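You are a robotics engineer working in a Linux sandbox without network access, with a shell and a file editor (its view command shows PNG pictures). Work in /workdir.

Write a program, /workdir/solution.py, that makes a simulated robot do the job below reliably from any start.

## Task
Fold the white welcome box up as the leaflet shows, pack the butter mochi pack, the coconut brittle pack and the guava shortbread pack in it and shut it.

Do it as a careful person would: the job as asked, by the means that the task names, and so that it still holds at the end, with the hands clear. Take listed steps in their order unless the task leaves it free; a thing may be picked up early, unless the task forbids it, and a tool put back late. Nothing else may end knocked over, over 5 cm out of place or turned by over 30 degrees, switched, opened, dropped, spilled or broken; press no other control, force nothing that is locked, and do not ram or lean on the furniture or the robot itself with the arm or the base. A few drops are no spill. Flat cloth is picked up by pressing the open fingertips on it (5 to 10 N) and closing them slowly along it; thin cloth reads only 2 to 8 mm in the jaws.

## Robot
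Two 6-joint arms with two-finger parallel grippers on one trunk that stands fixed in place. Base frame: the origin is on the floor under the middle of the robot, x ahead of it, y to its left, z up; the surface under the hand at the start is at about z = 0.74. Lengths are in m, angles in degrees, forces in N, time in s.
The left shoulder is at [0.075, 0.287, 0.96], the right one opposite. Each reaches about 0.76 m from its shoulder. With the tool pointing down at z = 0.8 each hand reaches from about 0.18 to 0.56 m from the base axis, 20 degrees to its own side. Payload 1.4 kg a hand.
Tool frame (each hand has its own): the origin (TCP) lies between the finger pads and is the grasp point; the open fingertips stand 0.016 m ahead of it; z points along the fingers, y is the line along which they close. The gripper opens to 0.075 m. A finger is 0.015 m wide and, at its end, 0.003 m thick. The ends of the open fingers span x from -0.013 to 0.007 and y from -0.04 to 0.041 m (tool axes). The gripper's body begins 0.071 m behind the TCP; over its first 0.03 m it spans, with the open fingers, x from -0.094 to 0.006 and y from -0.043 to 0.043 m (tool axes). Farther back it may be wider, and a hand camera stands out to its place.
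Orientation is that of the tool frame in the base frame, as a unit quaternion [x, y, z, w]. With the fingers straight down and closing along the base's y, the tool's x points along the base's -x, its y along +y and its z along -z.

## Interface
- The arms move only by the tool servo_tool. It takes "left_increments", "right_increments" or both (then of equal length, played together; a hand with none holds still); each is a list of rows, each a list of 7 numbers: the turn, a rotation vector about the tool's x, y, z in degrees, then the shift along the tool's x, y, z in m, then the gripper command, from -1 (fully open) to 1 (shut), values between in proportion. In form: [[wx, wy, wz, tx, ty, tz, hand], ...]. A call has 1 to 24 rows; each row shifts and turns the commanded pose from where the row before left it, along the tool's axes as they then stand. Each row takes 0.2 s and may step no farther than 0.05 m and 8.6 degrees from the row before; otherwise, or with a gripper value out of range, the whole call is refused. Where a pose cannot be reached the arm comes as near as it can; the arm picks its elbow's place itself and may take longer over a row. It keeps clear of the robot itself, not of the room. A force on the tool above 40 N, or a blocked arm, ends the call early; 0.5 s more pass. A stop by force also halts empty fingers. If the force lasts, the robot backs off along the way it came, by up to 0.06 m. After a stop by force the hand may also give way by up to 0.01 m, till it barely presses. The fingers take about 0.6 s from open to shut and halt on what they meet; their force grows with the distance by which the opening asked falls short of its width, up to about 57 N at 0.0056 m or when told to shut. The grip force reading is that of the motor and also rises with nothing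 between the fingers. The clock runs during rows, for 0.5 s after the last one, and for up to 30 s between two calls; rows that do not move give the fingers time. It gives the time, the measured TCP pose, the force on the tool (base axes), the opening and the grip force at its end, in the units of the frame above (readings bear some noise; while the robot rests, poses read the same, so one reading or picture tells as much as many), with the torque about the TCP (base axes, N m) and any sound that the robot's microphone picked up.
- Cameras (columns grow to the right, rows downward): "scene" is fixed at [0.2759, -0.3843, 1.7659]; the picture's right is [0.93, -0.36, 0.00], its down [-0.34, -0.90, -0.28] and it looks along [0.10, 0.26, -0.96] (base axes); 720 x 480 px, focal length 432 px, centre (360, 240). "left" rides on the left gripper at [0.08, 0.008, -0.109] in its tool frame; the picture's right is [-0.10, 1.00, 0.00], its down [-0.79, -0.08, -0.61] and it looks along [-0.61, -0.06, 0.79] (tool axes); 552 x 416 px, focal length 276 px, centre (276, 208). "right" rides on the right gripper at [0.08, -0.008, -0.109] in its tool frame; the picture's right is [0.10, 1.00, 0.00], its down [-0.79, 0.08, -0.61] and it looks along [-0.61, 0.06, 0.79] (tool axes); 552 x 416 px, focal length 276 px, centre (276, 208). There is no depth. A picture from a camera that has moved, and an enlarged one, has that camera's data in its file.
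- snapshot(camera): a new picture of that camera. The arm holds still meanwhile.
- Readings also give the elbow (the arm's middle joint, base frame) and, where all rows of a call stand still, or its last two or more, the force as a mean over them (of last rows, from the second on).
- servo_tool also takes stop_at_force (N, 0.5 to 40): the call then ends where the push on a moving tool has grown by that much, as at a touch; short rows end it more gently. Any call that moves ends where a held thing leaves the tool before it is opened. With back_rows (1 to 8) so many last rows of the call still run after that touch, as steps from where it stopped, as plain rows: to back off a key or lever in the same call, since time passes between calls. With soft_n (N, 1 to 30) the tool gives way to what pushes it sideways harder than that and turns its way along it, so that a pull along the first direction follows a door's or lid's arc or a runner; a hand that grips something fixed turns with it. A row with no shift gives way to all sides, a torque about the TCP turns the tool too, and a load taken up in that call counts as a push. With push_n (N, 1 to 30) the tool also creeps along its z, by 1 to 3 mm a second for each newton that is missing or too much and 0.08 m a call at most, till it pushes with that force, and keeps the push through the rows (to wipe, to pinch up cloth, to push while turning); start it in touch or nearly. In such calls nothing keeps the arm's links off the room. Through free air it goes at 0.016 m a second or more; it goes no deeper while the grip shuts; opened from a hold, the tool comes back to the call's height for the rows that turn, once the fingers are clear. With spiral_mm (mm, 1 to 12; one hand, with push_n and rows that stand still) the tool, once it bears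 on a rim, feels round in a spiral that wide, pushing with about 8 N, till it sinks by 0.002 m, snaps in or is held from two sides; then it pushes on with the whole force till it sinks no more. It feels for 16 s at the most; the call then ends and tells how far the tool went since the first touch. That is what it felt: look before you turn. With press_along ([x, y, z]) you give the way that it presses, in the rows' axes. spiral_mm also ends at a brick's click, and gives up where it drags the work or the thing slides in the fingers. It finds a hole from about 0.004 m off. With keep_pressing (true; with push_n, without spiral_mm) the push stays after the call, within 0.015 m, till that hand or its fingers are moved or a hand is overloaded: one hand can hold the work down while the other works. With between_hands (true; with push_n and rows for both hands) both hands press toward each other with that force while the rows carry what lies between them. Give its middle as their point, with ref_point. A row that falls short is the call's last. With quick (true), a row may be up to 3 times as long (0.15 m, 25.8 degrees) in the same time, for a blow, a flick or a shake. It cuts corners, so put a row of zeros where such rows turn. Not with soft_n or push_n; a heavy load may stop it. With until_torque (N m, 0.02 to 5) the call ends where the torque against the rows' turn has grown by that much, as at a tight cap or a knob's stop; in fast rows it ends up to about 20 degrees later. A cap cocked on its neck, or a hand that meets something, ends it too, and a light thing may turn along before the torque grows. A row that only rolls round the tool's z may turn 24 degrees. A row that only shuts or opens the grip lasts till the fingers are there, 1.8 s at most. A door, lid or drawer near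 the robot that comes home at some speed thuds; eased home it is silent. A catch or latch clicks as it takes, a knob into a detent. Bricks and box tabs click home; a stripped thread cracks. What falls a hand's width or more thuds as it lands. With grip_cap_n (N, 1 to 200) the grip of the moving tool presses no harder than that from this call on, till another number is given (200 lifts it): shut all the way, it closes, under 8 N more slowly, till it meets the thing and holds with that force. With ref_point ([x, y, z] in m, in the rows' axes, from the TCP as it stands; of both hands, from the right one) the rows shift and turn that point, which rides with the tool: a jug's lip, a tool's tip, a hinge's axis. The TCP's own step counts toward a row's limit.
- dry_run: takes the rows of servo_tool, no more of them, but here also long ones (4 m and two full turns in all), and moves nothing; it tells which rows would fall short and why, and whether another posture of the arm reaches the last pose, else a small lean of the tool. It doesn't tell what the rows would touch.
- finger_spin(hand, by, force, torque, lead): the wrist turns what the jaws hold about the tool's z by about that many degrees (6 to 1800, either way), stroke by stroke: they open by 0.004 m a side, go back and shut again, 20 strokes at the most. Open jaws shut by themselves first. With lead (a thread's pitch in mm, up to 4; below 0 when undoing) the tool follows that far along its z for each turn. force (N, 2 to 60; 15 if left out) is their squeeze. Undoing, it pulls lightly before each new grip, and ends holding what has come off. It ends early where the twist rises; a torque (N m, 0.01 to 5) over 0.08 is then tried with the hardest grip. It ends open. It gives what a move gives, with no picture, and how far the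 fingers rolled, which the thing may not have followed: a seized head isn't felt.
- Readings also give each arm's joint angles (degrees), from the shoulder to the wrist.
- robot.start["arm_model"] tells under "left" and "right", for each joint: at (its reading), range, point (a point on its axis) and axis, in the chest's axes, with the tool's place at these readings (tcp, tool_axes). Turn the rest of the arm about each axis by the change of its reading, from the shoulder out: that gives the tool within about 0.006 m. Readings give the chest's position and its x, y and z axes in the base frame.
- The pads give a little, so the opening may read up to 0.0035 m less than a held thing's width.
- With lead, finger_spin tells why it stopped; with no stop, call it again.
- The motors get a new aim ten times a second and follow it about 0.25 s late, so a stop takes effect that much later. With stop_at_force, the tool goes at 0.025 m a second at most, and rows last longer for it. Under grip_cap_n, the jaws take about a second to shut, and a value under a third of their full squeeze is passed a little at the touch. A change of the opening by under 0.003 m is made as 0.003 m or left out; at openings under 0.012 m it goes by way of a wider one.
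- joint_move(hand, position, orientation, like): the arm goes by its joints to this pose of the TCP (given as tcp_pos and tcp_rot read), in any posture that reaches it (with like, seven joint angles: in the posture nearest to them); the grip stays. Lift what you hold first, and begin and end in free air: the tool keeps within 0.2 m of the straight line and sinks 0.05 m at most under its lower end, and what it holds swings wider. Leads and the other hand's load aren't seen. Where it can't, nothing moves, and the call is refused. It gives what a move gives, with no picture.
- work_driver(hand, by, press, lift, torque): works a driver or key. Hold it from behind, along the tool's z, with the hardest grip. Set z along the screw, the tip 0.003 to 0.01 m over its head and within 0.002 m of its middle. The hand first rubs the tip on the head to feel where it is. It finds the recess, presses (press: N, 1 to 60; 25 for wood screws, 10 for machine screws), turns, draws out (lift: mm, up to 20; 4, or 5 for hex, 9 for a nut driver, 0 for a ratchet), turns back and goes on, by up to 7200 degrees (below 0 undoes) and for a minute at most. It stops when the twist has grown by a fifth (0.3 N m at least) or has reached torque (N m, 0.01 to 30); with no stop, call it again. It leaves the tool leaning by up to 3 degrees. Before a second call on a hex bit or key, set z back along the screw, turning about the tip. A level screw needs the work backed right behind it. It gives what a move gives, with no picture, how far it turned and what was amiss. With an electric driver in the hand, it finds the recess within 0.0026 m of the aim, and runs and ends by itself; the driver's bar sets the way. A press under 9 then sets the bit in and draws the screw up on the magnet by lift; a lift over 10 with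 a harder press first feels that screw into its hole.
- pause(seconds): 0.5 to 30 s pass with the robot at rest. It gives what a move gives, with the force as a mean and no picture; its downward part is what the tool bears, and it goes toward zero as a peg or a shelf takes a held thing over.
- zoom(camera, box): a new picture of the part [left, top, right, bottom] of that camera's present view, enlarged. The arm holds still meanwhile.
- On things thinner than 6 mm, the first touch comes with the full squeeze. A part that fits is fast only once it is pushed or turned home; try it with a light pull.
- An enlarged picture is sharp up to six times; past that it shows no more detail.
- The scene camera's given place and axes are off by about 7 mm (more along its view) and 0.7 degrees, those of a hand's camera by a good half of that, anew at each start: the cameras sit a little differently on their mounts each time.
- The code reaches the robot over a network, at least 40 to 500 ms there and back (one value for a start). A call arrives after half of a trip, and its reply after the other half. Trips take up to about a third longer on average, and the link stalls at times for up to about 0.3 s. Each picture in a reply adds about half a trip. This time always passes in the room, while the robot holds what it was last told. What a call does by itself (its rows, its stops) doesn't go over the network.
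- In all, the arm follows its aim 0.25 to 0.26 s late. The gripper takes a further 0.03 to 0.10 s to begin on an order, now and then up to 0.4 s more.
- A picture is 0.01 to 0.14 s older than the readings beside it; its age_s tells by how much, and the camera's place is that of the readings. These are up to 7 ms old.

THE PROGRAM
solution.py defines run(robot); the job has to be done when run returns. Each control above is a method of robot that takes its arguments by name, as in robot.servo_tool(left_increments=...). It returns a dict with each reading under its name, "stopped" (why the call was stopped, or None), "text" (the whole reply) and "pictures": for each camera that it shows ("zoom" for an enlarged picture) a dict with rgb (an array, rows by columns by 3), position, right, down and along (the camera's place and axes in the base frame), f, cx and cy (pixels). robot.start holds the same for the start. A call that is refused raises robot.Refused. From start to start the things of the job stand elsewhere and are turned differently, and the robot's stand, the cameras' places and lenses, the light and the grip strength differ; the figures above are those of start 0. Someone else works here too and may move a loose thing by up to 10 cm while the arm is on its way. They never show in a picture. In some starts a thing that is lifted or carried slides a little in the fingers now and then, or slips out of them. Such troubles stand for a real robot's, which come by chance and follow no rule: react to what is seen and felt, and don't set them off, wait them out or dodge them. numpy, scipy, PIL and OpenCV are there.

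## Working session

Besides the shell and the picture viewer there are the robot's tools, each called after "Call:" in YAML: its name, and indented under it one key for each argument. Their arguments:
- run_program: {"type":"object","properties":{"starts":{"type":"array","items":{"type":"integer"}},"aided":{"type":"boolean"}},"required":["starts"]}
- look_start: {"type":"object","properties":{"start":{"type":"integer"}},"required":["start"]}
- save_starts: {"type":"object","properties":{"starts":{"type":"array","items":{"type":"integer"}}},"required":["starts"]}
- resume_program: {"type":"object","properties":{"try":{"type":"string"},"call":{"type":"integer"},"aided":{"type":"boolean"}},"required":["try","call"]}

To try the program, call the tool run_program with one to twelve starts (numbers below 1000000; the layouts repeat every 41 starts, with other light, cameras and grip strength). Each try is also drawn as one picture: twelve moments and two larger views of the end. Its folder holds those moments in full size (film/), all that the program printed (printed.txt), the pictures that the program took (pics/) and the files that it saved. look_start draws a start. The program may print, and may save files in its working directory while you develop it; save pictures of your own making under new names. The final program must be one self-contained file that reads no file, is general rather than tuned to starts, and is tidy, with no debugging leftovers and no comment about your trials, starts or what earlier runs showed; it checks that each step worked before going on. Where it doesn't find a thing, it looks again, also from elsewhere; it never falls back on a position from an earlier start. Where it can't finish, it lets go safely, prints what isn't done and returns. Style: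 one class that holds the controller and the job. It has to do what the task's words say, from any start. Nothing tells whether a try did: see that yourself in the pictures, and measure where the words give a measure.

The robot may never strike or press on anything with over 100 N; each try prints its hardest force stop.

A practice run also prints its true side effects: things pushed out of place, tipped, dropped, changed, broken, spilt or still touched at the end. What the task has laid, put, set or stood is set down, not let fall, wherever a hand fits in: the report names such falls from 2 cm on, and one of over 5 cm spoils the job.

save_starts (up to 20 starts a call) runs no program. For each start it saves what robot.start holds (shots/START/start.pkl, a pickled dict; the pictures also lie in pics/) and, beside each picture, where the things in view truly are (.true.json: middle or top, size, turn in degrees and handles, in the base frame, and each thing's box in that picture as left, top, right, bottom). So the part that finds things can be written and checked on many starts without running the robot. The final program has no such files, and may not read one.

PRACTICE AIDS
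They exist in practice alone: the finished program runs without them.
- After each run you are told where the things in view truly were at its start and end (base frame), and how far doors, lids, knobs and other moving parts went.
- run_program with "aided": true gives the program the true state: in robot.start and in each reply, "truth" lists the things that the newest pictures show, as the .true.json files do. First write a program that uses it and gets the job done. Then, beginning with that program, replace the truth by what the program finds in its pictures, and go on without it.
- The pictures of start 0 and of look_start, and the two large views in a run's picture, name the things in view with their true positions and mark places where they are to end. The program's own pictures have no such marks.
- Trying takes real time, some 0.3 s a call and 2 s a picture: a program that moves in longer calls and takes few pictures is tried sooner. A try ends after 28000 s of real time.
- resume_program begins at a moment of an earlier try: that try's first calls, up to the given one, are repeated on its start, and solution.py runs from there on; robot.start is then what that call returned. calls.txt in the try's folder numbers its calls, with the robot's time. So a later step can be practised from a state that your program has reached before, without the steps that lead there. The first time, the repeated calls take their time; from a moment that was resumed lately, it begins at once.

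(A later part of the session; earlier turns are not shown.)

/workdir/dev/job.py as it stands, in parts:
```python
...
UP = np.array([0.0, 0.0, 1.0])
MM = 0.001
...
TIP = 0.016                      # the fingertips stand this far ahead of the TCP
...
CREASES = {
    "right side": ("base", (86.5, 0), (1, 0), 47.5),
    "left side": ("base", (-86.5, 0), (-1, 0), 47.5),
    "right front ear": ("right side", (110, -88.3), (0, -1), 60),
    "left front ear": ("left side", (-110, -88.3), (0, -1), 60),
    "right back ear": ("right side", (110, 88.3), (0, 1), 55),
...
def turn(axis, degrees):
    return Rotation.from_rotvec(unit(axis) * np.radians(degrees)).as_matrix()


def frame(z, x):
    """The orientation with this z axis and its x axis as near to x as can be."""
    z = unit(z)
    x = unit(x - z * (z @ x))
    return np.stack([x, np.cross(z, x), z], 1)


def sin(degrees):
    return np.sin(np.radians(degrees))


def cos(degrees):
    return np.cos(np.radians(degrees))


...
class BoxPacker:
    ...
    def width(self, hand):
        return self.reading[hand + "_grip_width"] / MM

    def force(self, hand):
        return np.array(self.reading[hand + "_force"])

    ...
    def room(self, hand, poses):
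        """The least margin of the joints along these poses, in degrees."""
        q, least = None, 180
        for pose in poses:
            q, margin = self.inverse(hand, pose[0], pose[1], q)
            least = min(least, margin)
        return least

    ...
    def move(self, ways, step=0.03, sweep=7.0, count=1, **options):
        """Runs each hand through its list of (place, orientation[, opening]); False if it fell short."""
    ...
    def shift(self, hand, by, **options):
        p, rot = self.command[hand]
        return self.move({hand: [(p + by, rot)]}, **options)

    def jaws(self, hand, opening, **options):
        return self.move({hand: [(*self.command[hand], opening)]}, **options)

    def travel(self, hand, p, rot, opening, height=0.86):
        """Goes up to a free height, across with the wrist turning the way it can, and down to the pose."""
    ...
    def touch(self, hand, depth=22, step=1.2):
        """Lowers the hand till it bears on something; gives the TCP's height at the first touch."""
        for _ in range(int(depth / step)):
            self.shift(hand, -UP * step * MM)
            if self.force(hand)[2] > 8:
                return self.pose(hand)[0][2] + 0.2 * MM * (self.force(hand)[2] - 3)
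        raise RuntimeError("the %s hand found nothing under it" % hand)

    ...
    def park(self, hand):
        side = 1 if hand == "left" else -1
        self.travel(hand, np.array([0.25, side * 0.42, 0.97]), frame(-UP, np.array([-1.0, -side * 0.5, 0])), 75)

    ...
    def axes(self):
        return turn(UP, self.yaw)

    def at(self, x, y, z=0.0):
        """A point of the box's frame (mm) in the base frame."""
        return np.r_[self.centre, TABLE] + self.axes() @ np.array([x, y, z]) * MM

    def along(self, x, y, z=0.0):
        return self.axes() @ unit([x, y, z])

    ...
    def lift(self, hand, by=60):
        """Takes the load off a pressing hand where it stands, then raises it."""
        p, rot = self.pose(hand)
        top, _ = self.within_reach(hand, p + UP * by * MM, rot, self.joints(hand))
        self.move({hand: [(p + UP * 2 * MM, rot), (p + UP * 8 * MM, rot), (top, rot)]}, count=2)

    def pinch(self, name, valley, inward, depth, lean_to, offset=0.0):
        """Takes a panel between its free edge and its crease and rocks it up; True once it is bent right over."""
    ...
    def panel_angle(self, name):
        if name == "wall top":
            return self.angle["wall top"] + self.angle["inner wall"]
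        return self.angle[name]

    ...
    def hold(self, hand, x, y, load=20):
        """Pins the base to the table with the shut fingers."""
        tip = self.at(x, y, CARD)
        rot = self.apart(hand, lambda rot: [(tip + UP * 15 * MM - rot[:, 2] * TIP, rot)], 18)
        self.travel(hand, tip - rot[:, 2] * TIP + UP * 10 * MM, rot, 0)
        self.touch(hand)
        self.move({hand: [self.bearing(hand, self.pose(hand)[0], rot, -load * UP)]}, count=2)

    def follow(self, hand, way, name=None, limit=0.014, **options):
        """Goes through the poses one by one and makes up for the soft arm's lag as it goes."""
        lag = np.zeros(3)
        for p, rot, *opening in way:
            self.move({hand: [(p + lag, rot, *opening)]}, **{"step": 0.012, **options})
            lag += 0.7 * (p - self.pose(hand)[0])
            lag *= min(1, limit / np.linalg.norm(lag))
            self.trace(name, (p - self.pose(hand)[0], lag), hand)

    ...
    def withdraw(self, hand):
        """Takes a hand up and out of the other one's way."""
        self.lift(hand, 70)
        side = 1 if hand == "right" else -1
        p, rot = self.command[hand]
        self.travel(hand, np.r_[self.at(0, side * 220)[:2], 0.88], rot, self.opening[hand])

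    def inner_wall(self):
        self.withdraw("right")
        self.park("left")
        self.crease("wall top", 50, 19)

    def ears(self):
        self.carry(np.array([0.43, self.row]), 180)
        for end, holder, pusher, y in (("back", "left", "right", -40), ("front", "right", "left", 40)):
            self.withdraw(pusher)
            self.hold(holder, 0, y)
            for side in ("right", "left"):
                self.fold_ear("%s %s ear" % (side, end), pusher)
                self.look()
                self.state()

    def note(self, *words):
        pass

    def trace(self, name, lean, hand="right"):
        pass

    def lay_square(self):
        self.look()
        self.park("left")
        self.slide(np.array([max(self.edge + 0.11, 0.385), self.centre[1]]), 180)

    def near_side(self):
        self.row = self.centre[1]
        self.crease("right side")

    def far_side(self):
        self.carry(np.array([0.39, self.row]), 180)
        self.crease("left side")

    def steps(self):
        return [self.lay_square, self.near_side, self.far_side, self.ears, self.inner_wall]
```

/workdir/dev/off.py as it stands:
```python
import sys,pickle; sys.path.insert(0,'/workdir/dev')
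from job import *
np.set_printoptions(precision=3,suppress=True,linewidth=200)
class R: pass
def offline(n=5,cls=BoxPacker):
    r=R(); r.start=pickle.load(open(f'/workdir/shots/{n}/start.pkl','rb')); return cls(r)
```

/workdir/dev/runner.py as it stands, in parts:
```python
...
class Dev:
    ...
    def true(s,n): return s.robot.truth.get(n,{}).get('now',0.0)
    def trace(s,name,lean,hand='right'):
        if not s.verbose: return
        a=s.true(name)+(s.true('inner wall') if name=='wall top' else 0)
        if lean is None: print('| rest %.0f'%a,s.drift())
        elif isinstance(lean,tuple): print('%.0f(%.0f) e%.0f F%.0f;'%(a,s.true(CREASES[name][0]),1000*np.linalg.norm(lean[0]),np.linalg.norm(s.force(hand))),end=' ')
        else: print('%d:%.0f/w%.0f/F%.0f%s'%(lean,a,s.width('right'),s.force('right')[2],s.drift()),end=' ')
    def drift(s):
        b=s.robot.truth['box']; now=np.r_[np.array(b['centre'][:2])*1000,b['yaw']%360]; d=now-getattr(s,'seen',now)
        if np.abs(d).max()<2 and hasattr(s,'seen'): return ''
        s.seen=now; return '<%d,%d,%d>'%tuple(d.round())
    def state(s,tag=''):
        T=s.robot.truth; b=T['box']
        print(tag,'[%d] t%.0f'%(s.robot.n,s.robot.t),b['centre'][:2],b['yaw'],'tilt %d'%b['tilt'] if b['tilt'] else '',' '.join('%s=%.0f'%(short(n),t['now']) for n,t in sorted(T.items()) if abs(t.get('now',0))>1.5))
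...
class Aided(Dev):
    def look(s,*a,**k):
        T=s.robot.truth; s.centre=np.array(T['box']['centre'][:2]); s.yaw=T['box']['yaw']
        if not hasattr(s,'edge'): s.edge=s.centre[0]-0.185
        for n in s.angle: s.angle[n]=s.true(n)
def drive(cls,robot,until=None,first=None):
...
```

```bash
cd /workdir; python3 - <<'E'
s=open('dev/job.py').read()
a=s.index('    def inner_wall(self):'); b=s.index('    def ears(self):')
s=s[:a]+'''    def inner_wall(self):
        self.withdraw("right")
        self.park("left")
        for _ in range(4):
            self.pinch("wall top", self.at(0, -139.7, 3), self.along(0, 1), 52.7, 26, 19)
            self.look()
            if self.panel_angle("wall top") > 5:
                break

    def roll_front(self):
        hand = "left"
        self.hold("right", 0, 55)

        def pose(u, z, lean, width, pitch):
            rot = turn(self.along(0, 1), pitch) @ turn(self.along(1, 0), lean) @ frame(-UP, self.along(1, 0))
            inner = np.sign(rot[:, 1] @ self.along(0, 1)) * rot[:, 1]
            return self.at(12, u - 91.5, z) - inner * width / 2 * MM - rot[:, 2] * TIP, rot, width

        rise = [(-97, 5, 30, 0), (-92, 12, 30, 0), (-86, 24, 30, 0), (-76, 44, 30, 0), (-62, 62, 30, 20),
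                (-44, 75, 30, 50), (-23, 83, 30, 55), (0, 85, 30, 55), (20, 80, 30, 55), (35, 68, 30, 55),
                (41, 51, 28, 52), (39, 37, 20, 45), (31, 24, 10, 33), (20, 17, 4, 22)]
        for pitch in range(0, 40, 4):
            if self.room(hand, [pose(*row, pitch) for row in rise]) > 6:
                break
        self.note("pitch", pitch)
        self.travel(hand, *pose(-116, 12, 30, 0, pitch))
        self.touch(hand)
        self.follow(hand, [pose(*row, pitch) for row in rise], "wall top")
        self.jaws(hand, 0, count=8, grip_cap_n=35)
        self.note(self.width(hand), self.reading["text"][-200:])
        self.state()
        self.jaws(hand, 30, count=3, grip_cap_n=200)
        self.lift(hand)

'''+s[b:]
s=s.replace('self.ears, self.inner_wall]','self.ears, self.inner_wall, self.roll_front]')
s=s.replace('''            lag *= min(1, limit / np.linalg.norm(lag))
''','''            lag = np.clip(lag, -limit, limit) * [1, 1, 0] + UP * np.clip(lag[2], -2 * MM, 6 * MM)
''')
s=s.replace("limit=0.014","limit=0.012")
open('dev/job.py','w').write(s)
r=open('dev/runner.py').read()
r=r.replace("print('%.0f(%.0f) e%.0f F%.0f;'%(a,s.true(CREASES[name][0]),1000*np.linalg.norm(lean[0]),np.linalg.norm(s.force(hand))),end=' ')","print('%.0f(%.0f%s) e%.0f F%.0f%s;'%(a,s.true(CREASES[name][0]),',%.0f,%.0f'%(s.true('left side'),s.true('left front ear')) if name=='wall top' else '',1000*np.linalg.norm(lean[0]),np.linalg.norm(s.force(hand)),s.drift()),end=' ')")
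open('dev/runner.py','w').write(r)
E
cat > /tmp/t.py <<'E'
import sys; sys.path.insert(0,'/workdir/dev')
from off import *
for cy in (-0.08,-0.18,-0.28):
  j=offline(5); j.centre=np.array([0.43,cy]); j.yaw=180
  j.travel=lambda hand,p,rot,o: print('  travel',hand,p,rot[:,2],'margin',j.room(hand,[(p,rot)]))
  j.follow=lambda hand,way,name: print('  ',way[-1][1][:,2])
  j.move=lambda *a,**k:0; j.lift=lambda *a:0; j.hold=j.touch=j.state=j.lift; j.note=lambda *a: print(a[:2] if a[0]=='pitch' else ''); j.reading=dict(j.reading,text='')
  j.roll_front()
E
python3 /tmp/t.py
```

```text
('pitch', 0)
  travel left [0.418 0.136 0.766] [-0.    -0.5   -0.866] margin 58.17454963357646
   [-0.    -0.07  -0.998]

('pitch', 8)
  travel left [0.416 0.036 0.766] [ 0.121 -0.5   -0.858] margin 64.466385823457
   [ 0.139 -0.07  -0.988]

('pitch', 36)
  travel left [ 0.41  -0.065  0.763] [ 0.509 -0.5   -0.701] margin 63.36091912444593
   [ 0.586 -0.07  -0.807]
```

Call:
resume_program:
  try: "runs/036_start5"
  call: 345
  aided: true

```text
start 5: the program ran to its end; ended at 607 s after 129 calls; force stops 0; side effects: wb box is still touched; wb box left back ear is still touched; picture: runs/037_start5/film.png
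truly, at the start (base frame, m): white welcome box middle [0.519, -0.19, 0.741], turned 170.0 degrees; butter mochi pack middle [0.431, 0.134, 0.751], turned 91.0 degrees; white welcome box inside top [0.519, -0.191, 0.743], turned 170.0 degrees; coconut brittle pack middle [0.577, 0.183, 0.749], turned -99.0 degrees; guava shortbread pack middle [0.583, 0.083, 0.75], turned -98.0 degrees; white welcome box right side middle [0.41, -0.171, 0.741], turned to 0.0 degrees (shut 90.0, open 0.0); white welcome box right front ear middle [0.43, -0.056, 0.741], turned to -0.0 degrees (shut 90.0, open 0.0); white welcome box inner wall middle [0.547, -0.022, 0.741], turned to 0.0 degrees (shut 90.0, open 0.0); white welcome box right back ear middle [0.391, -0.285, 0.741], turned to 0.0 degrees (shut 90.0, open 0.0); white welcome box wall top middle [0.543, -0.049, 0.741], turned to -0.0 degrees (shut 90.0, open 0.0); white welcome box front wall middle [0.538, -0.076, 0.741], turned to -0.0 degrees (shut 90.0, open 0.0); white welcome box back wall middle [0.5, -0.304, 0.741], turned to -0.0 degrees (shut 90.0, open 0.0); white welcome box right lid wing middle [0.382, -0.399, 0.741], turned to 0.0 degrees (shut 90.0, open 0.0); white welcome box left front ear middle [0.648, -0.092, 0.741], turned to -0.0 degrees (shut 90.0, open 0.0)
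truly, at the end (base frame, m): white welcome box middle [0.441, -0.189, 0.741], turned -173.0 degrees; butter mochi pack middle [0.431, 0.134, 0.751], turned 91.0 degrees; white welcome box inside top [0.442, -0.191, 0.743], turned -173.0 degrees; coconut brittle pack middle [0.577, 0.183, 0.749], turned -99.0 degrees; guava shortbread pack middle [0.583, 0.083, 0.75], turned -98.0 degrees; white welcome box back wall middle [0.455, -0.304, 0.741], turned to 0.0 degrees (shut 90.0, open 0.0); white welcome box right front ear middle [0.36, -0.106, 0.776], turned to 81.8 degrees (shut 90.0, open 0.0); white welcome box right back ear middle [0.38, -0.287, 0.775], turned to 87.3 degrees (shut 90.0, open 0.0); white welcome box left back ear middle [0.518, -0.273, 0.771], turned to 80.9 degrees (shut 90.0, open 0.0); white welcome box front wall middle [0.428, -0.074, 0.741], turned to -0.0 degrees (shut 90.0, open 0.0); white welcome box wall top middle [0.424, -0.047, 0.742], turned to 1.1 degrees (shut 90.0, open 0.0); white welcome box left front ear middle [0.494, -0.092, 0.772], turned to 87.2 degrees (shut 90.0, open 0.0); white welcome box inner wall middle [0.421, -0.02, 0.744], turned to 4.4 degrees (shut 90.0, open 0.0); white welcome box right side middle [0.345, -0.201, 0.763], turned to 63.5 degrees (shut 90.0, open 0.0); white welcome box left side middle [0.533, -0.178, 0.765], turned to 76.3 degrees (shut 90.0, open 0.0); white welcome box lid middle [0.469, -0.414, 0.741], turned to -0.0 degrees (shut 90.0, open 0.0)
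truly, parts that move: white welcome box right side turns from 90 (shut) to 0 (open) degrees: 0 at the start, 0 to 89.7 on the way, 63.5 at the end; white welcome box right front ear turns from 90 (shut) to 0 (open) degrees: -0 at the start, -0 to 153.8 on the way, 81.8 at the end; white welcome box inner wall turns from 90 (shut) to 0 (open) degrees: 0 at the start, -0.1 to 22 on the way, 4.4 at the end; white welcome box right back ear turns from 90 (shut) to 0 (open) degrees: 0 at the start, 0 to 161.4 on the way, 87.3 at the end; white welcome box wall top turns from 90 (shut) to 0 (open) degrees: -0 at the start, -0 to 14 on the way, 1.1 at the end; white welcome box front wall turns from 90 (shut) to 0 (open) degrees: -0 at the start, -0.1 to 0.1 on the way, -0 at the end; white welcome box back wall turns from 90 (shut) to 0 (open) degrees: -0 at the start, -0.2 to -0 on the way, 0 at the end; white welcome box right lid wing turns from 90 (shut) to 0 (open) degrees: 0 at the start, 0 to 0 on the way, 0 at the end
   wall top level at -1.5, height 1.4
-1:0/w64/F23 -1:0/w60/F24 -1:0/w60/F25 4:6/w60/F26 9:13/w60/F26 15:20/w59/F28 20:27/w59/F26 26:29/w48/F25<3,-2,2> 26:2/w55/F26 26:2/w64/F24 | rest 2 
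   wall top level at -1.2, height 1.1
-1:2/w63/F23 -1:2/w60/F25 -1:2/w60/F24 4:9/w60/F24 9:16/w59/F26 15:23/w59/F27 20:30/w57/F28 26:32/w48/F26<3,-2,1> 26:4/w55/F26<2,-1,1> 26:4/w64/F26 | rest 4 <1,-3,0>
   wall top level at -1.6, height 1.2
-1:4/w63/F24 -1:4/w60/F23 -1:4/w60/F25 3:10/w60/F24 9:17/w59/F24 14:24/w59/F27 20:31/w58/F28 26:34/w48/F24 26:6/w55/F26 26:6/w65/F23 | rest 6 
== inner_wall [430] t558 [0.441, -0.189] -173.0  iw=4 lbe=84 lfe=87 ls=75 rbe=87 rfe=82 rs=64
   pitch 12
6(-0,76,87) e4 F8; 6(-0,76,87) e4 F7; 6(-0,76,87) e2 F3; 6(-0,76,87) e5 F3; 6(-0,76,87) e2 F3; 6(-0,76,87) e1 F3; 6(-0,76,87) e3 F6; 6(-0,76,87) e2 F5; 6(-0,76,87) e2 F7; 6(-0,76,87) e2 F7; 6(-0,76,87) e2 F8; 6(-0,76,87) e2 F9; 6(-0,76,87) e2 F11; 6(-0,76,87) e3 F10;    0.0 9, -0.2999, 1.125]
left joints allow a turn about the tool's z of: [20.0, -60.0]
chest position: [-0.0003, 0.0001, 0.9601]
chest axes: [[1.0, 0.0, 0.0003], [0.0, 1.0, -0.0001], [-0.0003, 0.0001, 1.0]]
 [471] t603 [0.441, -0.189] -173.0  iw=4 lbe=81 lfe=87 ls=76 rbe=87 rfe=82 rs=64
== roll_front [474] t607 [0.441, -0.189] -173.0  iw=4 lbe=81 lfe=87 ls=76 rbe=87 rfe=82 rs=64
```

```bash
cd /workdir; cat > solution.py <<'E'
import sys; sys.path.insert(0,'/workdir/dev')
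from job import *; from runner import *
class J(Aided,BoxPacker):
    def inner_wall(s):
        hand='left'
        def pose(u,z,lean,width=40,pitch=0):
            rot = turn(s.along(0, 1), pitch) @ turn(s.along(1, 0), lean) @ frame(-UP, s.along(1, 0))
            inner = np.sign(rot[:, 1] @ s.along(0, 1)) * rot[:, 1]
            return s.at(0, u - 91.5, z) + inner * width / 2 * MM - rot[:, 2] * TIP, rot, width
        def show(tag):
            d=s.axes().T@(s.pose(hand)[0]-ref)*1000
            print('%s u%.0f z%.1f F%s fw%.1f;'%(tag,d[1],d[2],(s.axes().T@s.force(hand)).round()[1:],s.true('front wall')),end=' ')
        for lean,push in ((15,14),(15,24),(25,20)):
            s.travel(hand,*pose(-110,8,lean)); ref=pose(-101,0,lean)[0]
            dz=(s.touch(hand)-ref[2])/MM; show('touch %.1f'%dz)
            c=(s.command[hand][0][2]-ref[2])/MM-1.2
            for u in np.linspace(-110,-101+push,4)[1:]:
                s.move({hand:[pose(u,c+2,lean)]},step=0.006); show('in')
            for z in (3,7,12,20):
                s.move({hand:[pose(-101+push+z*0.2,c+2+z,lean)]},step=0.006); show('up')
            print()
            if s.true('front wall')>5: break
        raise RuntimeError('x')
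def run(robot): drive(J,robot)
E
```

```text
(no output)
```

Call:
resume_program:
  try: "runs/036_start5"
  call: 345
  aided: true

```text
start 5: the program ran to its end; ended at 498 s after 54 calls; force stops 0; side effects: wb box is still touched; picture: runs/038_start5/film.png
truly, at the start (base frame, m): white welcome box middle [0.519, -0.19, 0.741], turned 170.0 degrees; butter mochi pack middle [0.431, 0.134, 0.751], turned 91.0 degrees; white welcome box inside top [0.519, -0.191, 0.743], turned 170.0 degrees; coconut brittle pack middle [0.577, 0.183, 0.749], turned -99.0 degrees; guava shortbread pack middle [0.583, 0.083, 0.75], turned -98.0 degrees; white welcome box right side middle [0.41, -0.171, 0.741], turned to 0.0 degrees (shut 90.0, open 0.0); white welcome box right front ear middle [0.43, -0.056, 0.741], turned to -0.0 degrees (shut 90.0, open 0.0); white welcome box inner wall middle [0.547, -0.022, 0.741], turned to 0.0 degrees (shut 90.0, open 0.0); white welcome box right back ear middle [0.391, -0.285, 0.741], turned to 0.0 degrees (shut 90.0, open 0.0); white welcome box wall top middle [0.543, -0.049, 0.741], turned to -0.0 degrees (shut 90.0, open 0.0); white welcome box front wall middle [0.538, -0.076, 0.741], turned to -0.0 degrees (shut 90.0, open 0.0); white welcome box back wall middle [0.5, -0.304, 0.741], turned to -0.0 degrees (shut 90.0, open 0.0); white welcome box right lid wing middle [0.382, -0.399, 0.741], turned to 0.0 degrees (shut 90.0, open 0.0); white welcome box left front ear middle [0.648, -0.092, 0.741], turned to -0.0 degrees (shut 90.0, open 0.0)
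truly, at the end (base frame, m): white welcome box middle [0.43, -0.18, 0.741], turned -178.0 degrees; butter mochi pack middle [0.431, 0.134, 0.751], turned 91.0 degrees; white welcome box inside top [0.43, -0.182, 0.743], turned -178.0 degrees; coconut brittle pack middle [0.577, 0.183, 0.749], turned -99.0 degrees; guava shortbread pack middle [0.583, 0.083, 0.75], turned -98.0 degrees; white welcome box wall top middle [0.425, -0.037, 0.742], turned to -0.1 degrees (shut 90.0, open 0.0); white welcome box inner wall middle [0.424, -0.01, 0.742], turned to 0.1 degrees (shut 90.0, open 0.0); white welcome box front wall middle [0.426, -0.064, 0.742], turned to 0.0 degrees (shut 90.0, open 0.0); white welcome box back wall middle [0.435, -0.296, 0.741], turned to 0.0 degrees (shut 90.0, open 0.0); white welcome box left back ear middle [0.503, -0.269, 0.773], turned to 83.7 degrees (shut 90.0, open 0.0); white welcome box left front ear middle [0.494, -0.088, 0.774], turned to 87.2 degrees (shut 90.0, open 0.0); white welcome box right back ear middle [0.361, -0.272, 0.775], turned to 87.5 degrees (shut 90.0, open 0.0); white welcome box right front ear middle [0.356, -0.091, 0.776], turned to 82.0 degrees (shut 90.0, open 0.0); white welcome box left side middle [0.525, -0.177, 0.764], turned to 70.9 degrees (shut 90.0, open 0.0); white welcome box right side middle [0.333, -0.184, 0.763], turned to 63.5 degrees (shut 90.0, open 0.0); white welcome box lid middle [0.439, -0.406, 0.741], turned to -0.0 degrees (shut 90.0, open 0.0)
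truly, parts that move: white welcome box right side turns from 90 (shut) to 0 (open) degrees: 0 at the start, 0 to 63.5 on the way, 63.5 at the end; white welcome box right front ear turns from 90 (shut) to 0 (open) degrees: -0 at the start, -0 to 82 on the way, 82 at the end; white welcome box inner wall turns from 90 (shut) to 0 (open) degrees: 0 at the start, 0 to 1.2 on the way, 0.1 at the end; white welcome box right back ear turns from 90 (shut) to 0 (open) degrees: 0 at the start, 0 to 87.5 on the way, 87.5 at the end; white welcome box wall top turns from 90 (shut) to 0 (open) degrees: -0 at the start, -0.1 to 1.6 on the way, -0.1 at the end; white welcome box front wall turns from 90 (shut) to 0 (open) degrees: -0 at the start, -0 to 3.4 on the way, 0 at the end; white welcome box back wall turns from 90 (shut) to 0 (open) degrees: -0 at the start, -0 to -0 on the way, 0 at the end; white welcome box right lid wing turns from 90 (shut) to 0 (open) degrees: 0 at the start, 0 to 0 on the way, 0 at the end
touch 2.6 u-8 z1.4 F[-3.  9.] fw-0.0; in u-6 z1.1 F[-7.  8.] fw-0.0; in u-5 z0.4 F[-9. 10.] fw-0.0; in u-3 z-0.4 F[-11.  10.] fw-0.0; up u-1 z0.4 F[-4.  7.] fw-0.0; up u8 z3.5 F[-7.  1.] fw0.0; up u13 z6.7 F[-2. -1.] fw-0.0; up u17 z14.0 F[-0. -2.] fw-0.0; 
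touch 2.6 u-9 z1.5 F[-3.  8.] fw-0.0; in u-6 z0.8 F[-8.  8.] fw-0.0; in u-4 z-0.3 F[-10.  10.] fw-0.0; in u1 z-0.7 F[-11.  10.] fw-0.0; up u10 z0.7 F[-7.  6.] fw0.0; up u10 z1.6 F[-6.  1.] fw0.0; up u11 z4.9 F[-10.   0.] fw1.8; up u11 z10.9 F[-5. -3.] fw3.4; 
   resync left [  2.789 -16.868   5.931]
touch 8.6 u9 z7.5 F[-3.  8.] fw0.0; in u15 z7.5 F[-7.  9.] fw-0.0; in u24 z8.0 F[-7.  7.] fw-0.0; in u33 z8.0 F[-6.  7.] fw0.0; up u37 z9.3 F[-4.  2.] fw0.0; up u39 z11.8 F[-2. -1.] fw0.0; up u39 z14.4 F[ 0. -2.] fw0.0; up u40 z22.4 F[-0. -2.] fw0.0; 
FAIL x
 [399] t498 [0.43, -0.18] -178.0  lbe=84 lfe=87 ls=71 rbe=88 rfe=82 rs=64
```

```bash
cd /workdir; python3 - <<'E'
s=open('dev/job.py').read()
a=s.index('    def inner_wall(self):'); b=s.index('    def ears(self):')
s=s[:a]+'''    def catch_edge(self, hand, inward, preload=17):
        """Feels along the table for the card's edge and lifts it on the fingertip; gives the TCP at the edge."""
        self.touch(hand)
        p, rot = self.command[hand]

        def lean_on(rise):
            nonlocal p
            before = self.pose(hand)[0]
            p = p + inward * ((before - p) @ inward + preload * MM) + UP * rise * MM
            self.move({hand: [(p, rot)]}, step=0.008)
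            self.trace("wall top", ((self.pose(hand)[0] - before), 0), hand)
            return (self.pose(hand)[0] - before) @ inward / MM

        for _ in range(14):
            pressing = self.force(hand)[2] > 4
            if lean_on(1.5 * pressing) < 0.8 and not pressing:
                break
        edge = self.pose(hand)[0]
        self.note("edge")
        for rise in (5, 7, 8):
            lean_on(rise)
        return edge

    def inner_wall(self):
        pass

    def roll_front(self):
        hand = "left"
        self.withdraw(hand)
        self.hold("right", 0, 45, 26)

        def pose(u, z, lean, width):
            rot = turn(self.along(0, 1), pitch * (z > 0 and u > -90)) @ turn(self.along(1, 0), lean) @ frame(-UP, self.along(1, 0))
            inner = np.sign(rot[:, 1] @ self.along(0, 1)) * rot[:, 1]
            return self.at(12, u - 91.5, z) + error - inner * width / 2 * MM - rot[:, 2] * TIP, rot, width

        error = np.zeros(3)
        rise = [(-80, 26, 22, 0), (-68, 44, 30, 0), (-58, 62, 30, 20),
                (-44, 75, 30, 50), (-23, 83, 30, 55), (0, 85, 30, 55), (20, 80, 30, 55), (35, 68, 30, 55),
                (41, 51, 28, 52), (39, 37, 20, 45), (31, 24, 10, 33), (20, 17, 4, 22)]
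        for pitch in range(0, 40, 4):
            if self.room(hand, [pose(*row) for row in rise]) > 6:
                break
        self.travel(hand, *pose(-112, 8, 14, 0))
        inward = self.along(0, 1)
        error = inward * ((self.catch_edge(hand, inward) - pose(-104, 0, 14, 0)[0]) @ inward)
        self.note("pitch", pitch, "error", error / MM)
        self.follow(hand, [pose(*row) for row in rise], "wall top")
        self.jaws(hand, 0, count=8, grip_cap_n=35)
        self.note(self.width(hand), [l for l in self.reading["text"].split("\\n") if "sound" in l or "click" in l])
        self.state()
        self.jaws(hand, 30, count=3, grip_cap_n=200)
        self.lift(hand)

'''+s[b:]
open('dev/job.py','w').write(s)
E
cat > solution.py <<'E'
import sys; sys.path.insert(0,'/workdir/dev')
from job import *; from runner import *
class J(Aided,BoxPacker):
    def inner_wall(s): s.lift('right')
def run(robot): drive(J,robot)
E
```

```text
(no output)
```

Call:
resume_program:
  try: "runs/036_start5"
  call: 345
  aided: true

```text
start 5: the program ran to its end; ended at 505 s after 54 calls; force stops 0; side effects: wb box is still touched; picture: runs/039_start5/film.png
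truly, at the start (base frame, m): white welcome box middle [0.519, -0.19, 0.741], turned 170.0 degrees; butter mochi pack middle [0.431, 0.134, 0.751], turned 91.0 degrees; white welcome box inside top [0.519, -0.191, 0.743], turned 170.0 degrees; coconut brittle pack middle [0.577, 0.183, 0.749], turned -99.0 degrees; guava shortbread pack middle [0.583, 0.083, 0.75], turned -98.0 degrees; white welcome box right side middle [0.41, -0.171, 0.741], turned to 0.0 degrees (shut 90.0, open 0.0); white welcome box right front ear middle [0.43, -0.056, 0.741], turned to -0.0 degrees (shut 90.0, open 0.0); white welcome box inner wall middle [0.547, -0.022, 0.741], turned to 0.0 degrees (shut 90.0, open 0.0); white welcome box right back ear middle [0.391, -0.285, 0.741], turned to 0.0 degrees (shut 90.0, open 0.0); white welcome box wall top middle [0.543, -0.049, 0.741], turned to -0.0 degrees (shut 90.0, open 0.0); white welcome box front wall middle [0.538, -0.076, 0.741], turned to -0.0 degrees (shut 90.0, open 0.0); white welcome box back wall middle [0.5, -0.304, 0.741], turned to -0.0 degrees (shut 90.0, open 0.0); white welcome box right lid wing middle [0.382, -0.399, 0.741], turned to 0.0 degrees (shut 90.0, open 0.0); white welcome box left front ear middle [0.648, -0.092, 0.741], turned to -0.0 degrees (shut 90.0, open 0.0)
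truly, at the end (base frame, m): white welcome box middle [0.43, -0.18, 0.741], turned -178.0 degrees; butter mochi pack middle [0.431, 0.134, 0.751], turned 91.0 degrees; white welcome box inside top [0.43, -0.182, 0.743], turned -178.0 degrees; coconut brittle pack middle [0.577, 0.183, 0.749], turned -99.0 degrees; guava shortbread pack middle [0.583, 0.083, 0.75], turned -98.0 degrees; white welcome box back wall middle [0.435, -0.296, 0.741], turned to 0.0 degrees (shut 90.0, open 0.0); white welcome box right front ear middle [0.356, -0.091, 0.776], turned to 82.0 degrees (shut 90.0, open 0.0); white welcome box left back ear middle [0.503, -0.269, 0.773], turned to 83.7 degrees (shut 90.0, open 0.0); white welcome box right back ear middle [0.361, -0.272, 0.775], turned to 87.5 degrees (shut 90.0, open 0.0); white welcome box front wall middle [0.426, -0.065, 0.741], turned to -0.0 degrees (shut 90.0, open 0.0); white welcome box wall top middle [0.425, -0.037, 0.742], turned to 0.9 degrees (shut 90.0, open 0.0); white welcome box left front ear middle [0.494, -0.088, 0.774], turned to 87.2 degrees (shut 90.0, open 0.0); white welcome box left side middle [0.525, -0.177, 0.764], turned to 70.9 degrees (shut 90.0, open 0.0); white welcome box right side middle [0.333, -0.184, 0.763], turned to 63.5 degrees (shut 90.0, open 0.0); white welcome box inner wall middle [0.424, -0.01, 0.742], turned to 1.1 degrees (shut 90.0, open 0.0); white welcome box lid middle [0.439, -0.406, 0.741], turned to -0.0 degrees (shut 90.0, open 0.0)
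truly, parts that move: white welcome box right side turns from 90 (shut) to 0 (open) degrees: 0 at the start, 0 to 63.5 on the way, 63.5 at the end; white welcome box right front ear turns from 90 (shut) to 0 (open) degrees: -0 at the start, -0 to 82 on the way, 82 at the end; white welcome box inner wall turns from 90 (shut) to 0 (open) degrees: 0 at the start, 0 to 2.4 on the way, 1.1 at the end; white welcome box right back ear turns from 90 (shut) to 0 (open) degrees: 0 at the start, 0 to 87.5 on the way, 87.5 at the end; white welcome box wall top turns from 90 (shut) to 0 (open) degrees: -0 at the start, -0 to 2.9 on the way, 0.9 at the end; white welcome box front wall turns from 90 (shut) to 0 (open) degrees: -0 at the start, -0 to 5.3 on the way, -0 at the end; white welcome box back wall turns from 90 (shut) to 0 (open) degrees: -0 at the start, -0 to -0 on the way, 0 at the end; white welcome box right lid wing turns from 90 (shut) to 0 (open) degrees: 0 at the start, 0 to 0 on the way, 0 at the end
== inner_wall [347] t452 [0.431, -0.18] -178.0  lbe=84 lfe=87 ls=71 rbe=88 rfe=82 rs=64
0(-0,71,87) e3 F14; 0(-0,71,87) e6 F11; 0(0,71,87) e8 F9; 0(0,71,87) e2 F9; 0(0,71,87) e0 F9; 0(0,71,87) e0 F8;    edge
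0(0,71,87) e1 F9; 1(2,71,87) e5 F7; 5(5,71,87) e9 F6;    pitch 8 error [  0.376 -10.77    0.   ]
2(-0,71,87) e6 F6; 2(-0,71,87) e3 F7; 2(-0,71,87) e3 F4; 2(-0,71,87) e1 F3; 2(-0,71,87) e3 F7; 2(-0,71,87) e2 F6; 2(-0,71,87) e0 F8; 2(-0,71,87) e1 F9; 2(-0,71,87) e1 F10; 2(-0,71,87) e0 F11; 2(-0,71,87) e1 F9; 2(-0,71,87) e4 F7;    0.0 []
 [396] t500 [0.43, -0.18] -178.0  lbe=84 lfe=87 ls=71 rbe=88 rfe=82 rs=64
== roll_front [399] t505 [0.43, -0.18] -178.0  lbe=84 lfe=87 ls=71 rbe=88 rfe=82 rs=64
```

```bash
cd /workdir; cat > solution.py <<'E'
import sys; sys.path.insert(0,'/workdir/dev')
from job import *; from runner import *
class J(Aided,BoxPacker):
    def inner_wall(s):
        hand='left'; inward=s.along(0,1)
        def pose(u,z,lean,width=40,pitch=0):
            rot = turn(s.along(0, 1), pitch) @ turn(s.along(1, 0), lean) @ frame(-UP, s.along(1, 0))
            inner = np.sign(rot[:, 1] @ s.along(0, 1)) * rot[:, 1]
            return s.at(0, u - 91.5, z) + inner * width / 2 * MM - rot[:, 2] * TIP, rot, width
        for lean,w in ((12,40),):
            s.travel(hand,*pose(-108,8,lean,w))
            s.catch_edge(hand,inward)
            for rise in (8,)*7:
                p,rot=s.command[hand]; before=s.pose(hand)[0]
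                s.move({hand:[(p+inward*((before-p)@inward+17*MM)+UP*rise*MM,rot)]},step=0.008)
                s.trace('wall top',(s.pose(hand)[0]-before,0),hand)
            s.shift(hand,-inward*0.05,step=0.01); s.state()
        raise RuntimeError('x')
def run(robot): drive(J,robot)
E
```

```text
(no output)
```

Call:
resume_program:
  try: "runs/036_start5"
  call: 345
  aided: true

```text
start 5: the program ran to its end; ended at 476 s after 29 calls; force stops 0; side effects: wb box is still touched; picture: runs/040_start5/film.png
truly, at the start (base frame, m): white welcome box middle [0.519, -0.19, 0.741], turned 170.0 degrees; butter mochi pack middle [0.431, 0.134, 0.751], turned 91.0 degrees; white welcome box inside top [0.519, -0.191, 0.743], turned 170.0 degrees; coconut brittle pack middle [0.577, 0.183, 0.749], turned -99.0 degrees; guava shortbread pack middle [0.583, 0.083, 0.75], turned -98.0 degrees; white welcome box right side middle [0.41, -0.171, 0.741], turned to 0.0 degrees (shut 90.0, open 0.0); white welcome box right front ear middle [0.43, -0.056, 0.741], turned to -0.0 degrees (shut 90.0, open 0.0); white welcome box inner wall middle [0.547, -0.022, 0.741], turned to 0.0 degrees (shut 90.0, open 0.0); white welcome box right back ear middle [0.391, -0.285, 0.741], turned to 0.0 degrees (shut 90.0, open 0.0); white welcome box wall top middle [0.543, -0.049, 0.741], turned to -0.0 degrees (shut 90.0, open 0.0); white welcome box front wall middle [0.538, -0.076, 0.741], turned to -0.0 degrees (shut 90.0, open 0.0); white welcome box back wall middle [0.5, -0.304, 0.741], turned to -0.0 degrees (shut 90.0, open 0.0); white welcome box right lid wing middle [0.382, -0.399, 0.741], turned to 0.0 degrees (shut 90.0, open 0.0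); white welcome box left front ear middle [0.648, -0.092, 0.741], turned to -0.0 degrees (shut 90.0, open 0.0)
truly, at the end (base frame, m): white welcome box middle [0.43, -0.18, 0.741], turned -178.0 degrees; butter mochi pack middle [0.431, 0.134, 0.751], turned 91.0 degrees; white welcome box inside top [0.431, -0.182, 0.743], turned -178.0 degrees; coconut brittle pack middle [0.577, 0.183, 0.749], turned -99.0 degrees; guava shortbread pack middle [0.583, 0.083, 0.75], turned -98.0 degrees; white welcome box back wall middle [0.435, -0.296, 0.741], turned to 0.0 degrees (shut 90.0, open 0.0); white welcome box left back ear middle [0.503, -0.269, 0.773], turned to 83.7 degrees (shut 90.0, open 0.0); white welcome box right back ear middle [0.361, -0.272, 0.775], turned to 87.5 degrees (shut 90.0, open 0.0); white welcome box wall top middle [0.425, -0.037, 0.742], turned to 0.1 degrees (shut 90.0, open 0.0); white welcome box inner wall middle [0.424, -0.01, 0.742], turned to 0.3 degrees (shut 90.0, open 0.0); white welcome box front wall middle [0.426, -0.065, 0.742], turned to 0.0 degrees (shut 90.0, open 0.0); white welcome box left front ear middle [0.494, -0.088, 0.774], turned to 87.2 degrees (shut 90.0, open 0.0); white welcome box left side middle [0.525, -0.177, 0.764], turned to 70.9 degrees (shut 90.0, open 0.0); white welcome box right front ear middle [0.356, -0.091, 0.776], turned to 82.0 degrees (shut 90.0, open 0.0); white welcome box right side middle [0.333, -0.184, 0.763], turned to 63.5 degrees (shut 90.0, open 0.0); white welcome box lid middle [0.439, -0.406, 0.742], turned to -0.0 degrees (shut 90.0, open 0.0)
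truly, parts that move: white welcome box right side turns from 90 (shut) to 0 (open) degrees: 0 at the start, 0 to 63.5 on the way, 63.5 at the end; white welcome box right front ear turns from 90 (shut) to 0 (open) degrees: -0 at the start, -0 to 82 on the way, 82 at the end; white welcome box inner wall turns from 90 (shut) to 0 (open) degrees: 0 at the start, 0 to 4.2 on the way, 0.3 at the end; white welcome box right back ear turns from 90 (shut) to 0 (open) degrees: 0 at the start, 0 to 87.5 on the way, 87.5 at the end; white welcome box wall top turns from 90 (shut) to 0 (open) degrees: -0 at the start, -0 to 4.9 on the way, 0.1 at the end; white welcome box front wall turns from 90 (shut) to 0 (open) degrees: -0 at the start, -0 to 8 on the way, 0 at the end; white welcome box back wall turns from 90 (shut) to 0 (open) degrees: -0 at the start, -0 to -0 on the way, 0 at the end; white welcome box right lid wing turns from 90 (shut) to 0 (open) degrees: 0 at the start, 0 to 0 on the way, 0 at the end
0(-0,71,87) e6 F11; 0(-0,71,87) e6 F12; 0(0,71,87) e4 F12; 0(0,71,87) e1 F13; 0(0,71,87) e0 F13; 0(0,71,87) e0 F12;    edge
0(1,71,87) e3 F9; 2(3,71,87) e5 F8; 6(5,71,87) e8 F4; 9(8,71,87) e8 F5; 0(0,71,87) e15 F3; 0(0,71,87) e22 F10; 0(0,71,87) e18 F11; 0(0,71,87) e19 F9;  >>372 left : row 1 (row 1: the arm can't take that pose from this posture; short by 0.004 m and 0.0 degree
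0(0,71,87) e4 F2; 0(0,71,87) e2 F2;  [374] t476 [0.43, -0.18] -178.0  lbe=84 lfe=87 ls=71 rbe=88 rfe=82 rs=64
FAIL x
 [374] t476 [0.43, -0.18] -178.0  lbe=84 lfe=87 ls=71 rbe=88 rfe=82 rs=64
```

```bash
cd /workdir; cat > solution.py <<'E'
import sys; sys.path.insert(0,'/workdir/dev')
from job import *; from runner import *
class J(Aided,BoxPacker):
    def inner_wall(s):
        hand='left'; inward=s.along(0,1)
        def pose(u,z,lean,width=40,pitch=0):
            rot = turn(s.along(0, 1), pitch) @ turn(s.along(1, 0), lean) @ frame(-UP, s.along(1, 0))
            inner = np.sign(rot[:, 1] @ s.along(0, 1)) * rot[:, 1]
            return s.at(0, u - 91.5, z) + inner * width / 2 * MM - rot[:, 2] * TIP, rot, width
        for lean,w in ((14,40),):
            s.travel(hand,*pose(-108,8,lean,w))
            s.catch_edge(hand,inward,28)
            for rise in (8,)*6:
                p,rot=s.command[hand]; before=s.pose(hand)[0]
                s.move({hand:[(p+inward*((before-p)@inward+28*MM)+UP*rise*MM,rot)]},step=0.008)
                s.trace('wall top',(s.pose(hand)[0]-before,0),hand)
                if s.true('wall top')>45 or s.true('wall top')<1: break
            s.shift(hand,-inward*0.06,step=0.01); s.state()
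        raise RuntimeError('x')
def run(robot): drive(J,robot)
E
```

```text
(no output)
```

Call:
resume_program:
  try: "runs/036_start5"
  call: 345
  aided: true

```text
start 5: the program ran to its end; ended at 474 s after 26 calls; force stops 0; side effects: wb box is still touched; picture: runs/041_start5/film.png
truly, at the start (base frame, m): white welcome box middle [0.519, -0.19, 0.741], turned 170.0 degrees; butter mochi pack middle [0.431, 0.134, 0.751], turned 91.0 degrees; white welcome box inside top [0.519, -0.191, 0.743], turned 170.0 degrees; coconut brittle pack middle [0.577, 0.183, 0.749], turned -99.0 degrees; guava shortbread pack middle [0.583, 0.083, 0.75], turned -98.0 degrees; white welcome box right side middle [0.41, -0.171, 0.741], turned to 0.0 degrees (shut 90.0, open 0.0); white welcome box right front ear middle [0.43, -0.056, 0.741], turned to -0.0 degrees (shut 90.0, open 0.0); white welcome box inner wall middle [0.547, -0.022, 0.741], turned to 0.0 degrees (shut 90.0, open 0.0); white welcome box right back ear middle [0.391, -0.285, 0.741], turned to 0.0 degrees (shut 90.0, open 0.0); white welcome box wall top middle [0.543, -0.049, 0.741], turned to -0.0 degrees (shut 90.0, open 0.0); white welcome box front wall middle [0.538, -0.076, 0.741], turned to -0.0 degrees (shut 90.0, open 0.0); white welcome box back wall middle [0.5, -0.304, 0.741], turned to -0.0 degrees (shut 90.0, open 0.0); white welcome box right lid wing middle [0.382, -0.399, 0.741], turned to 0.0 degrees (shut 90.0, open 0.0); white welcome box left front ear middle [0.648, -0.092, 0.741], turned to -0.0 degrees (shut 90.0, open 0.0)
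truly, at the end (base frame, m): white welcome box middle [0.43, -0.181, 0.741], turned -178.0 degrees; butter mochi pack middle [0.431, 0.134, 0.751], turned 91.0 degrees; white welcome box inside top [0.43, -0.182, 0.743], turned -178.0 degrees; coconut brittle pack middle [0.577, 0.183, 0.749], turned -99.0 degrees; guava shortbread pack middle [0.583, 0.083, 0.75], turned -98.0 degrees; white welcome box back wall middle [0.435, -0.296, 0.742], turned to 0.0 degrees (shut 90.0, open 0.0); white welcome box inner wall middle [0.424, -0.011, 0.742], turned to -0.4 degrees (shut 90.0, open 0.0); white welcome box left back ear middle [0.503, -0.269, 0.773], turned to 83.7 degrees (shut 90.0, open 0.0); white welcome box wall top middle [0.425, -0.038, 0.742], turned to -0.6 degrees (shut 90.0, open 0.0); white welcome box right back ear middle [0.361, -0.273, 0.775], turned to 87.5 degrees (shut 90.0, open 0.0); white welcome box front wall middle [0.426, -0.065, 0.742], turned to 0.6 degrees (shut 90.0, open 0.0); white welcome box left side middle [0.525, -0.177, 0.764], turned to 70.9 degrees (shut 90.0, open 0.0); white welcome box right side middle [0.333, -0.184, 0.763], turned to 63.5 degrees (shut 90.0, open 0.0); white welcome box left front ear middle [0.494, -0.089, 0.774], turned to 87.2 degrees (shut 90.0, open 0.0); white welcome box right front ear middle [0.356, -0.091, 0.776], turned to 82.0 degrees (shut 90.0, open 0.0); white welcome box lid middle [0.439, -0.407, 0.742], turned to -0.0 degrees (shut 90.0, open 0.0)
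truly, parts that move: white welcome box right side turns from 90 (shut) to 0 (open) degrees: 0 at the start, 0 to 63.5 on the way, 63.5 at the end; white welcome box right front ear turns from 90 (shut) to 0 (open) degrees: -0 at the start, -0 to 82 on the way, 82 at the end; white welcome box inner wall turns from 90 (shut) to 0 (open) degrees: 0 at the start, -0.4 to 8.6 on the way, -0.4 at the end; white welcome box right back ear turns from 90 (shut) to 0 (open) degrees: 0 at the start, 0 to 87.5 on the way, 87.5 at the end; white welcome box wall top turns from 90 (shut) to 0 (open) degrees: -0 at the start, -0.6 to 9.4 on the way, -0.6 at the end; white welcome box front wall turns from 90 (shut) to 0 (open) degrees: -0 at the start, -0 to 9.8 on the way, 0.6 at the end; white welcome box back wall turns from 90 (shut) to 0 (open) degrees: -0 at the start, -0 to -0 on the way, 0 at the end; white welcome box right lid wing turns from 90 (shut) to 0 (open) degrees: 0 at the start, 0 to 0 on the way, 0 at the end
0(-0,71,87) e9 F12; 0(0,71,87) e8 F13; 0(-0,71,87) e2 F16; 0(-0,71,87) e1 F9; 0(0,71,87) e0 F16; 0(0,71,87) e0 F15;    edge
0(0,71,87) e1 F8; 1(3,71,87) e6 F9; 6(5,71,87) e8 F10; 12(7,71,87) e9 F11; 16(10,71,87) e9 F8; 18(9,71,87) e11 F11; -1(1,71,87) e30 F11;  [371] t474 [0.43, -0.181] -178.0  lbe=84 lfe=87 ls=71 rbe=88 rfe=82 rs=64
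FAIL x
 [371] t474 [0.43, -0.181] -178.0  lbe=84 lfe=87 ls=71 rbe=88 rfe=82 rs=64
```

```bash
cd /workdir; cat > solution.py <<'E'
import sys; sys.path.insert(0,'/workdir/dev')
from job import *; from runner import *
class J(Aided,BoxPacker):
    verbose=False
    def inner_wall(s):
        hand='left'; inward=s.along(0,1)
        def pose(u,z,lean,width=40,pitch=0):
            rot = turn(s.along(0, 1), pitch) @ turn(s.along(1, 0), lean) @ frame(-UP, s.along(1, 0))
            inner = np.sign(rot[:, 1] @ s.along(0, 1)) * rot[:, 1]
            return s.at(0, u - 91.5, z) + inner * width / 2 * MM - rot[:, 2] * TIP, rot, width
        for lean,w in ((10,40),):
            s.travel(hand,*pose(-108,8,lean,w))
            s.touch(hand); p,rot=s.command[hand]
            for _ in range(14):
                pressing=s.force(hand)[2]>4; before=s.pose(hand)[0]
                p=p+inward*((before-p)@inward+28*MM)+UP*1.5*MM*pressing
                s.move({hand:[(p,rot)]},step=0.008)
                if (s.pose(hand)[0]-before)@inward<0.8*MM and not pressing: break
            s.move({hand:[(p+inward*0.104*(1-cos(c))+UP*(0.104*sin(c)+0.004),rot) for c in (4,12,22,32,42,52)]})
            s.state(); print(s.true('front wall'),s.true('wall top'),s.true('inner wall'))
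            s.shift(hand,-inward*0.09+UP*0.01,step=0.015); s.state()
        raise RuntimeError('x')
def run(robot): drive(J,robot)
E
```

```text
(no output)
```

Call:
resume_program:
  try: "runs/036_start5"
  call: 345
  aided: true

```text
start 5: the program ran to its end; ended at 471 s after 23 calls; force stops 0; side effects: wb box is still touched; picture: runs/042_start5/film.png
truly, at the start (base frame, m): white welcome box middle [0.519, -0.19, 0.741], turned 170.0 degrees; butter mochi pack middle [0.431, 0.134, 0.751], turned 91.0 degrees; white welcome box inside top [0.519, -0.191, 0.743], turned 170.0 degrees; coconut brittle pack middle [0.577, 0.183, 0.749], turned -99.0 degrees; guava shortbread pack middle [0.583, 0.083, 0.75], turned -98.0 degrees; white welcome box right side middle [0.41, -0.171, 0.741], turned to 0.0 degrees (shut 90.0, open 0.0); white welcome box right front ear middle [0.43, -0.056, 0.741], turned to -0.0 degrees (shut 90.0, open 0.0); white welcome box inner wall middle [0.547, -0.022, 0.741], turned to 0.0 degrees (shut 90.0, open 0.0); white welcome box right back ear middle [0.391, -0.285, 0.741], turned to 0.0 degrees (shut 90.0, open 0.0); white welcome box wall top middle [0.543, -0.049, 0.741], turned to -0.0 degrees (shut 90.0, open 0.0); white welcome box front wall middle [0.538, -0.076, 0.741], turned to -0.0 degrees (shut 90.0, open 0.0); white welcome box back wall middle [0.5, -0.304, 0.741], turned to -0.0 degrees (shut 90.0, open 0.0); white welcome box right lid wing middle [0.382, -0.399, 0.741], turned to 0.0 degrees (shut 90.0, open 0.0); white welcome box left front ear middle [0.648, -0.092, 0.741], turned to -0.0 degrees (shut 90.0, open 0.0)
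truly, at the end (base frame, m): white welcome box middle [0.43, -0.181, 0.741], turned -178.0 degrees; butter mochi pack middle [0.431, 0.134, 0.751], turned 91.0 degrees; white welcome box inside top [0.431, -0.182, 0.743], turned -178.0 degrees; coconut brittle pack middle [0.577, 0.183, 0.749], turned -99.0 degrees; guava shortbread pack middle [0.583, 0.083, 0.75], turned -98.0 degrees; white welcome box back wall middle [0.435, -0.296, 0.741], turned to 0.0 degrees (shut 90.0, open 0.0); white welcome box left back ear middle [0.503, -0.269, 0.773], turned to 83.7 degrees (shut 90.0, open 0.0); white welcome box right back ear middle [0.361, -0.273, 0.775], turned to 87.5 degrees (shut 90.0, open 0.0); white welcome box inner wall middle [0.424, -0.011, 0.742], turned to -0.1 degrees (shut 90.0, open 0.0); white welcome box left side middle [0.525, -0.177, 0.764], turned to 70.9 degrees (shut 90.0, open 0.0); white welcome box right side middle [0.333, -0.184, 0.763], turned to 63.5 degrees (shut 90.0, open 0.0); white welcome box wall top middle [0.425, -0.037, 0.742], turned to -0.3 degrees (shut 90.0, open 0.0); white welcome box front wall middle [0.426, -0.065, 0.742], turned to 0.9 degrees (shut 90.0, open 0.0); white welcome box left front ear middle [0.494, -0.088, 0.774], turned to 87.2 degrees (shut 90.0, open 0.0); white welcome box right front ear middle [0.356, -0.091, 0.776], turned to 82.0 degrees (shut 90.0, open 0.0); white welcome box lid middle [0.439, -0.407, 0.742], turned to -0.0 degrees (shut 90.0, open 0.0)
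truly, parts that move: white welcome box right side turns from 90 (shut) to 0 (open) degrees: 0 at the start, 0 to 63.5 on the way, 63.5 at the end; white welcome box right front ear turns from 90 (shut) to 0 (open) degrees: -0 at the start, -0 to 82 on the way, 82 at the end; white welcome box inner wall turns from 90 (shut) to 0 (open) degrees: 0 at the start, -0.1 to 2.2 on the way, -0.1 at the end; white welcome box right back ear turns from 90 (shut) to 0 (open) degrees: 0 at the start, 0 to 87.5 on the way, 87.5 at the end; white welcome box wall top turns from 90 (shut) to 0 (open) degrees: -0 at the start, -0.3 to 0.4 on the way, -0.3 at the end; white welcome box front wall turns from 90 (shut) to 0 (open) degrees: -0 at the start, -0 to 0.9 on the way, 0.9 at the end; white welcome box back wall turns from 90 (shut) to 0 (open) degrees: -0 at the start, -0 to -0 on the way, 0 at the end; white welcome box right lid wing turns from 90 (shut) to 0 (open) degrees: 0 at the start, 0 to 0 on the way, 0 at the end
 >>367 left : row 5 (row 5: the arm can't take that pose from this posture; short by 0.004 m and 0.0 degree
 [367] t469 [0.43, -0.181] -178.0  lbe=84 lfe=87 ls=71 rbe=88 rfe=82 rs=64
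0.9 -0.3 -0.1
 [368] t471 [0.43, -0.181] -178.0  lbe=84 lfe=87 ls=71 rbe=88 rfe=82 rs=64
FAIL x
 [368] t471 [0.43, -0.181] -178.0  lbe=84 lfe=87 ls=71 rbe=88 rfe=82 rs=64
```

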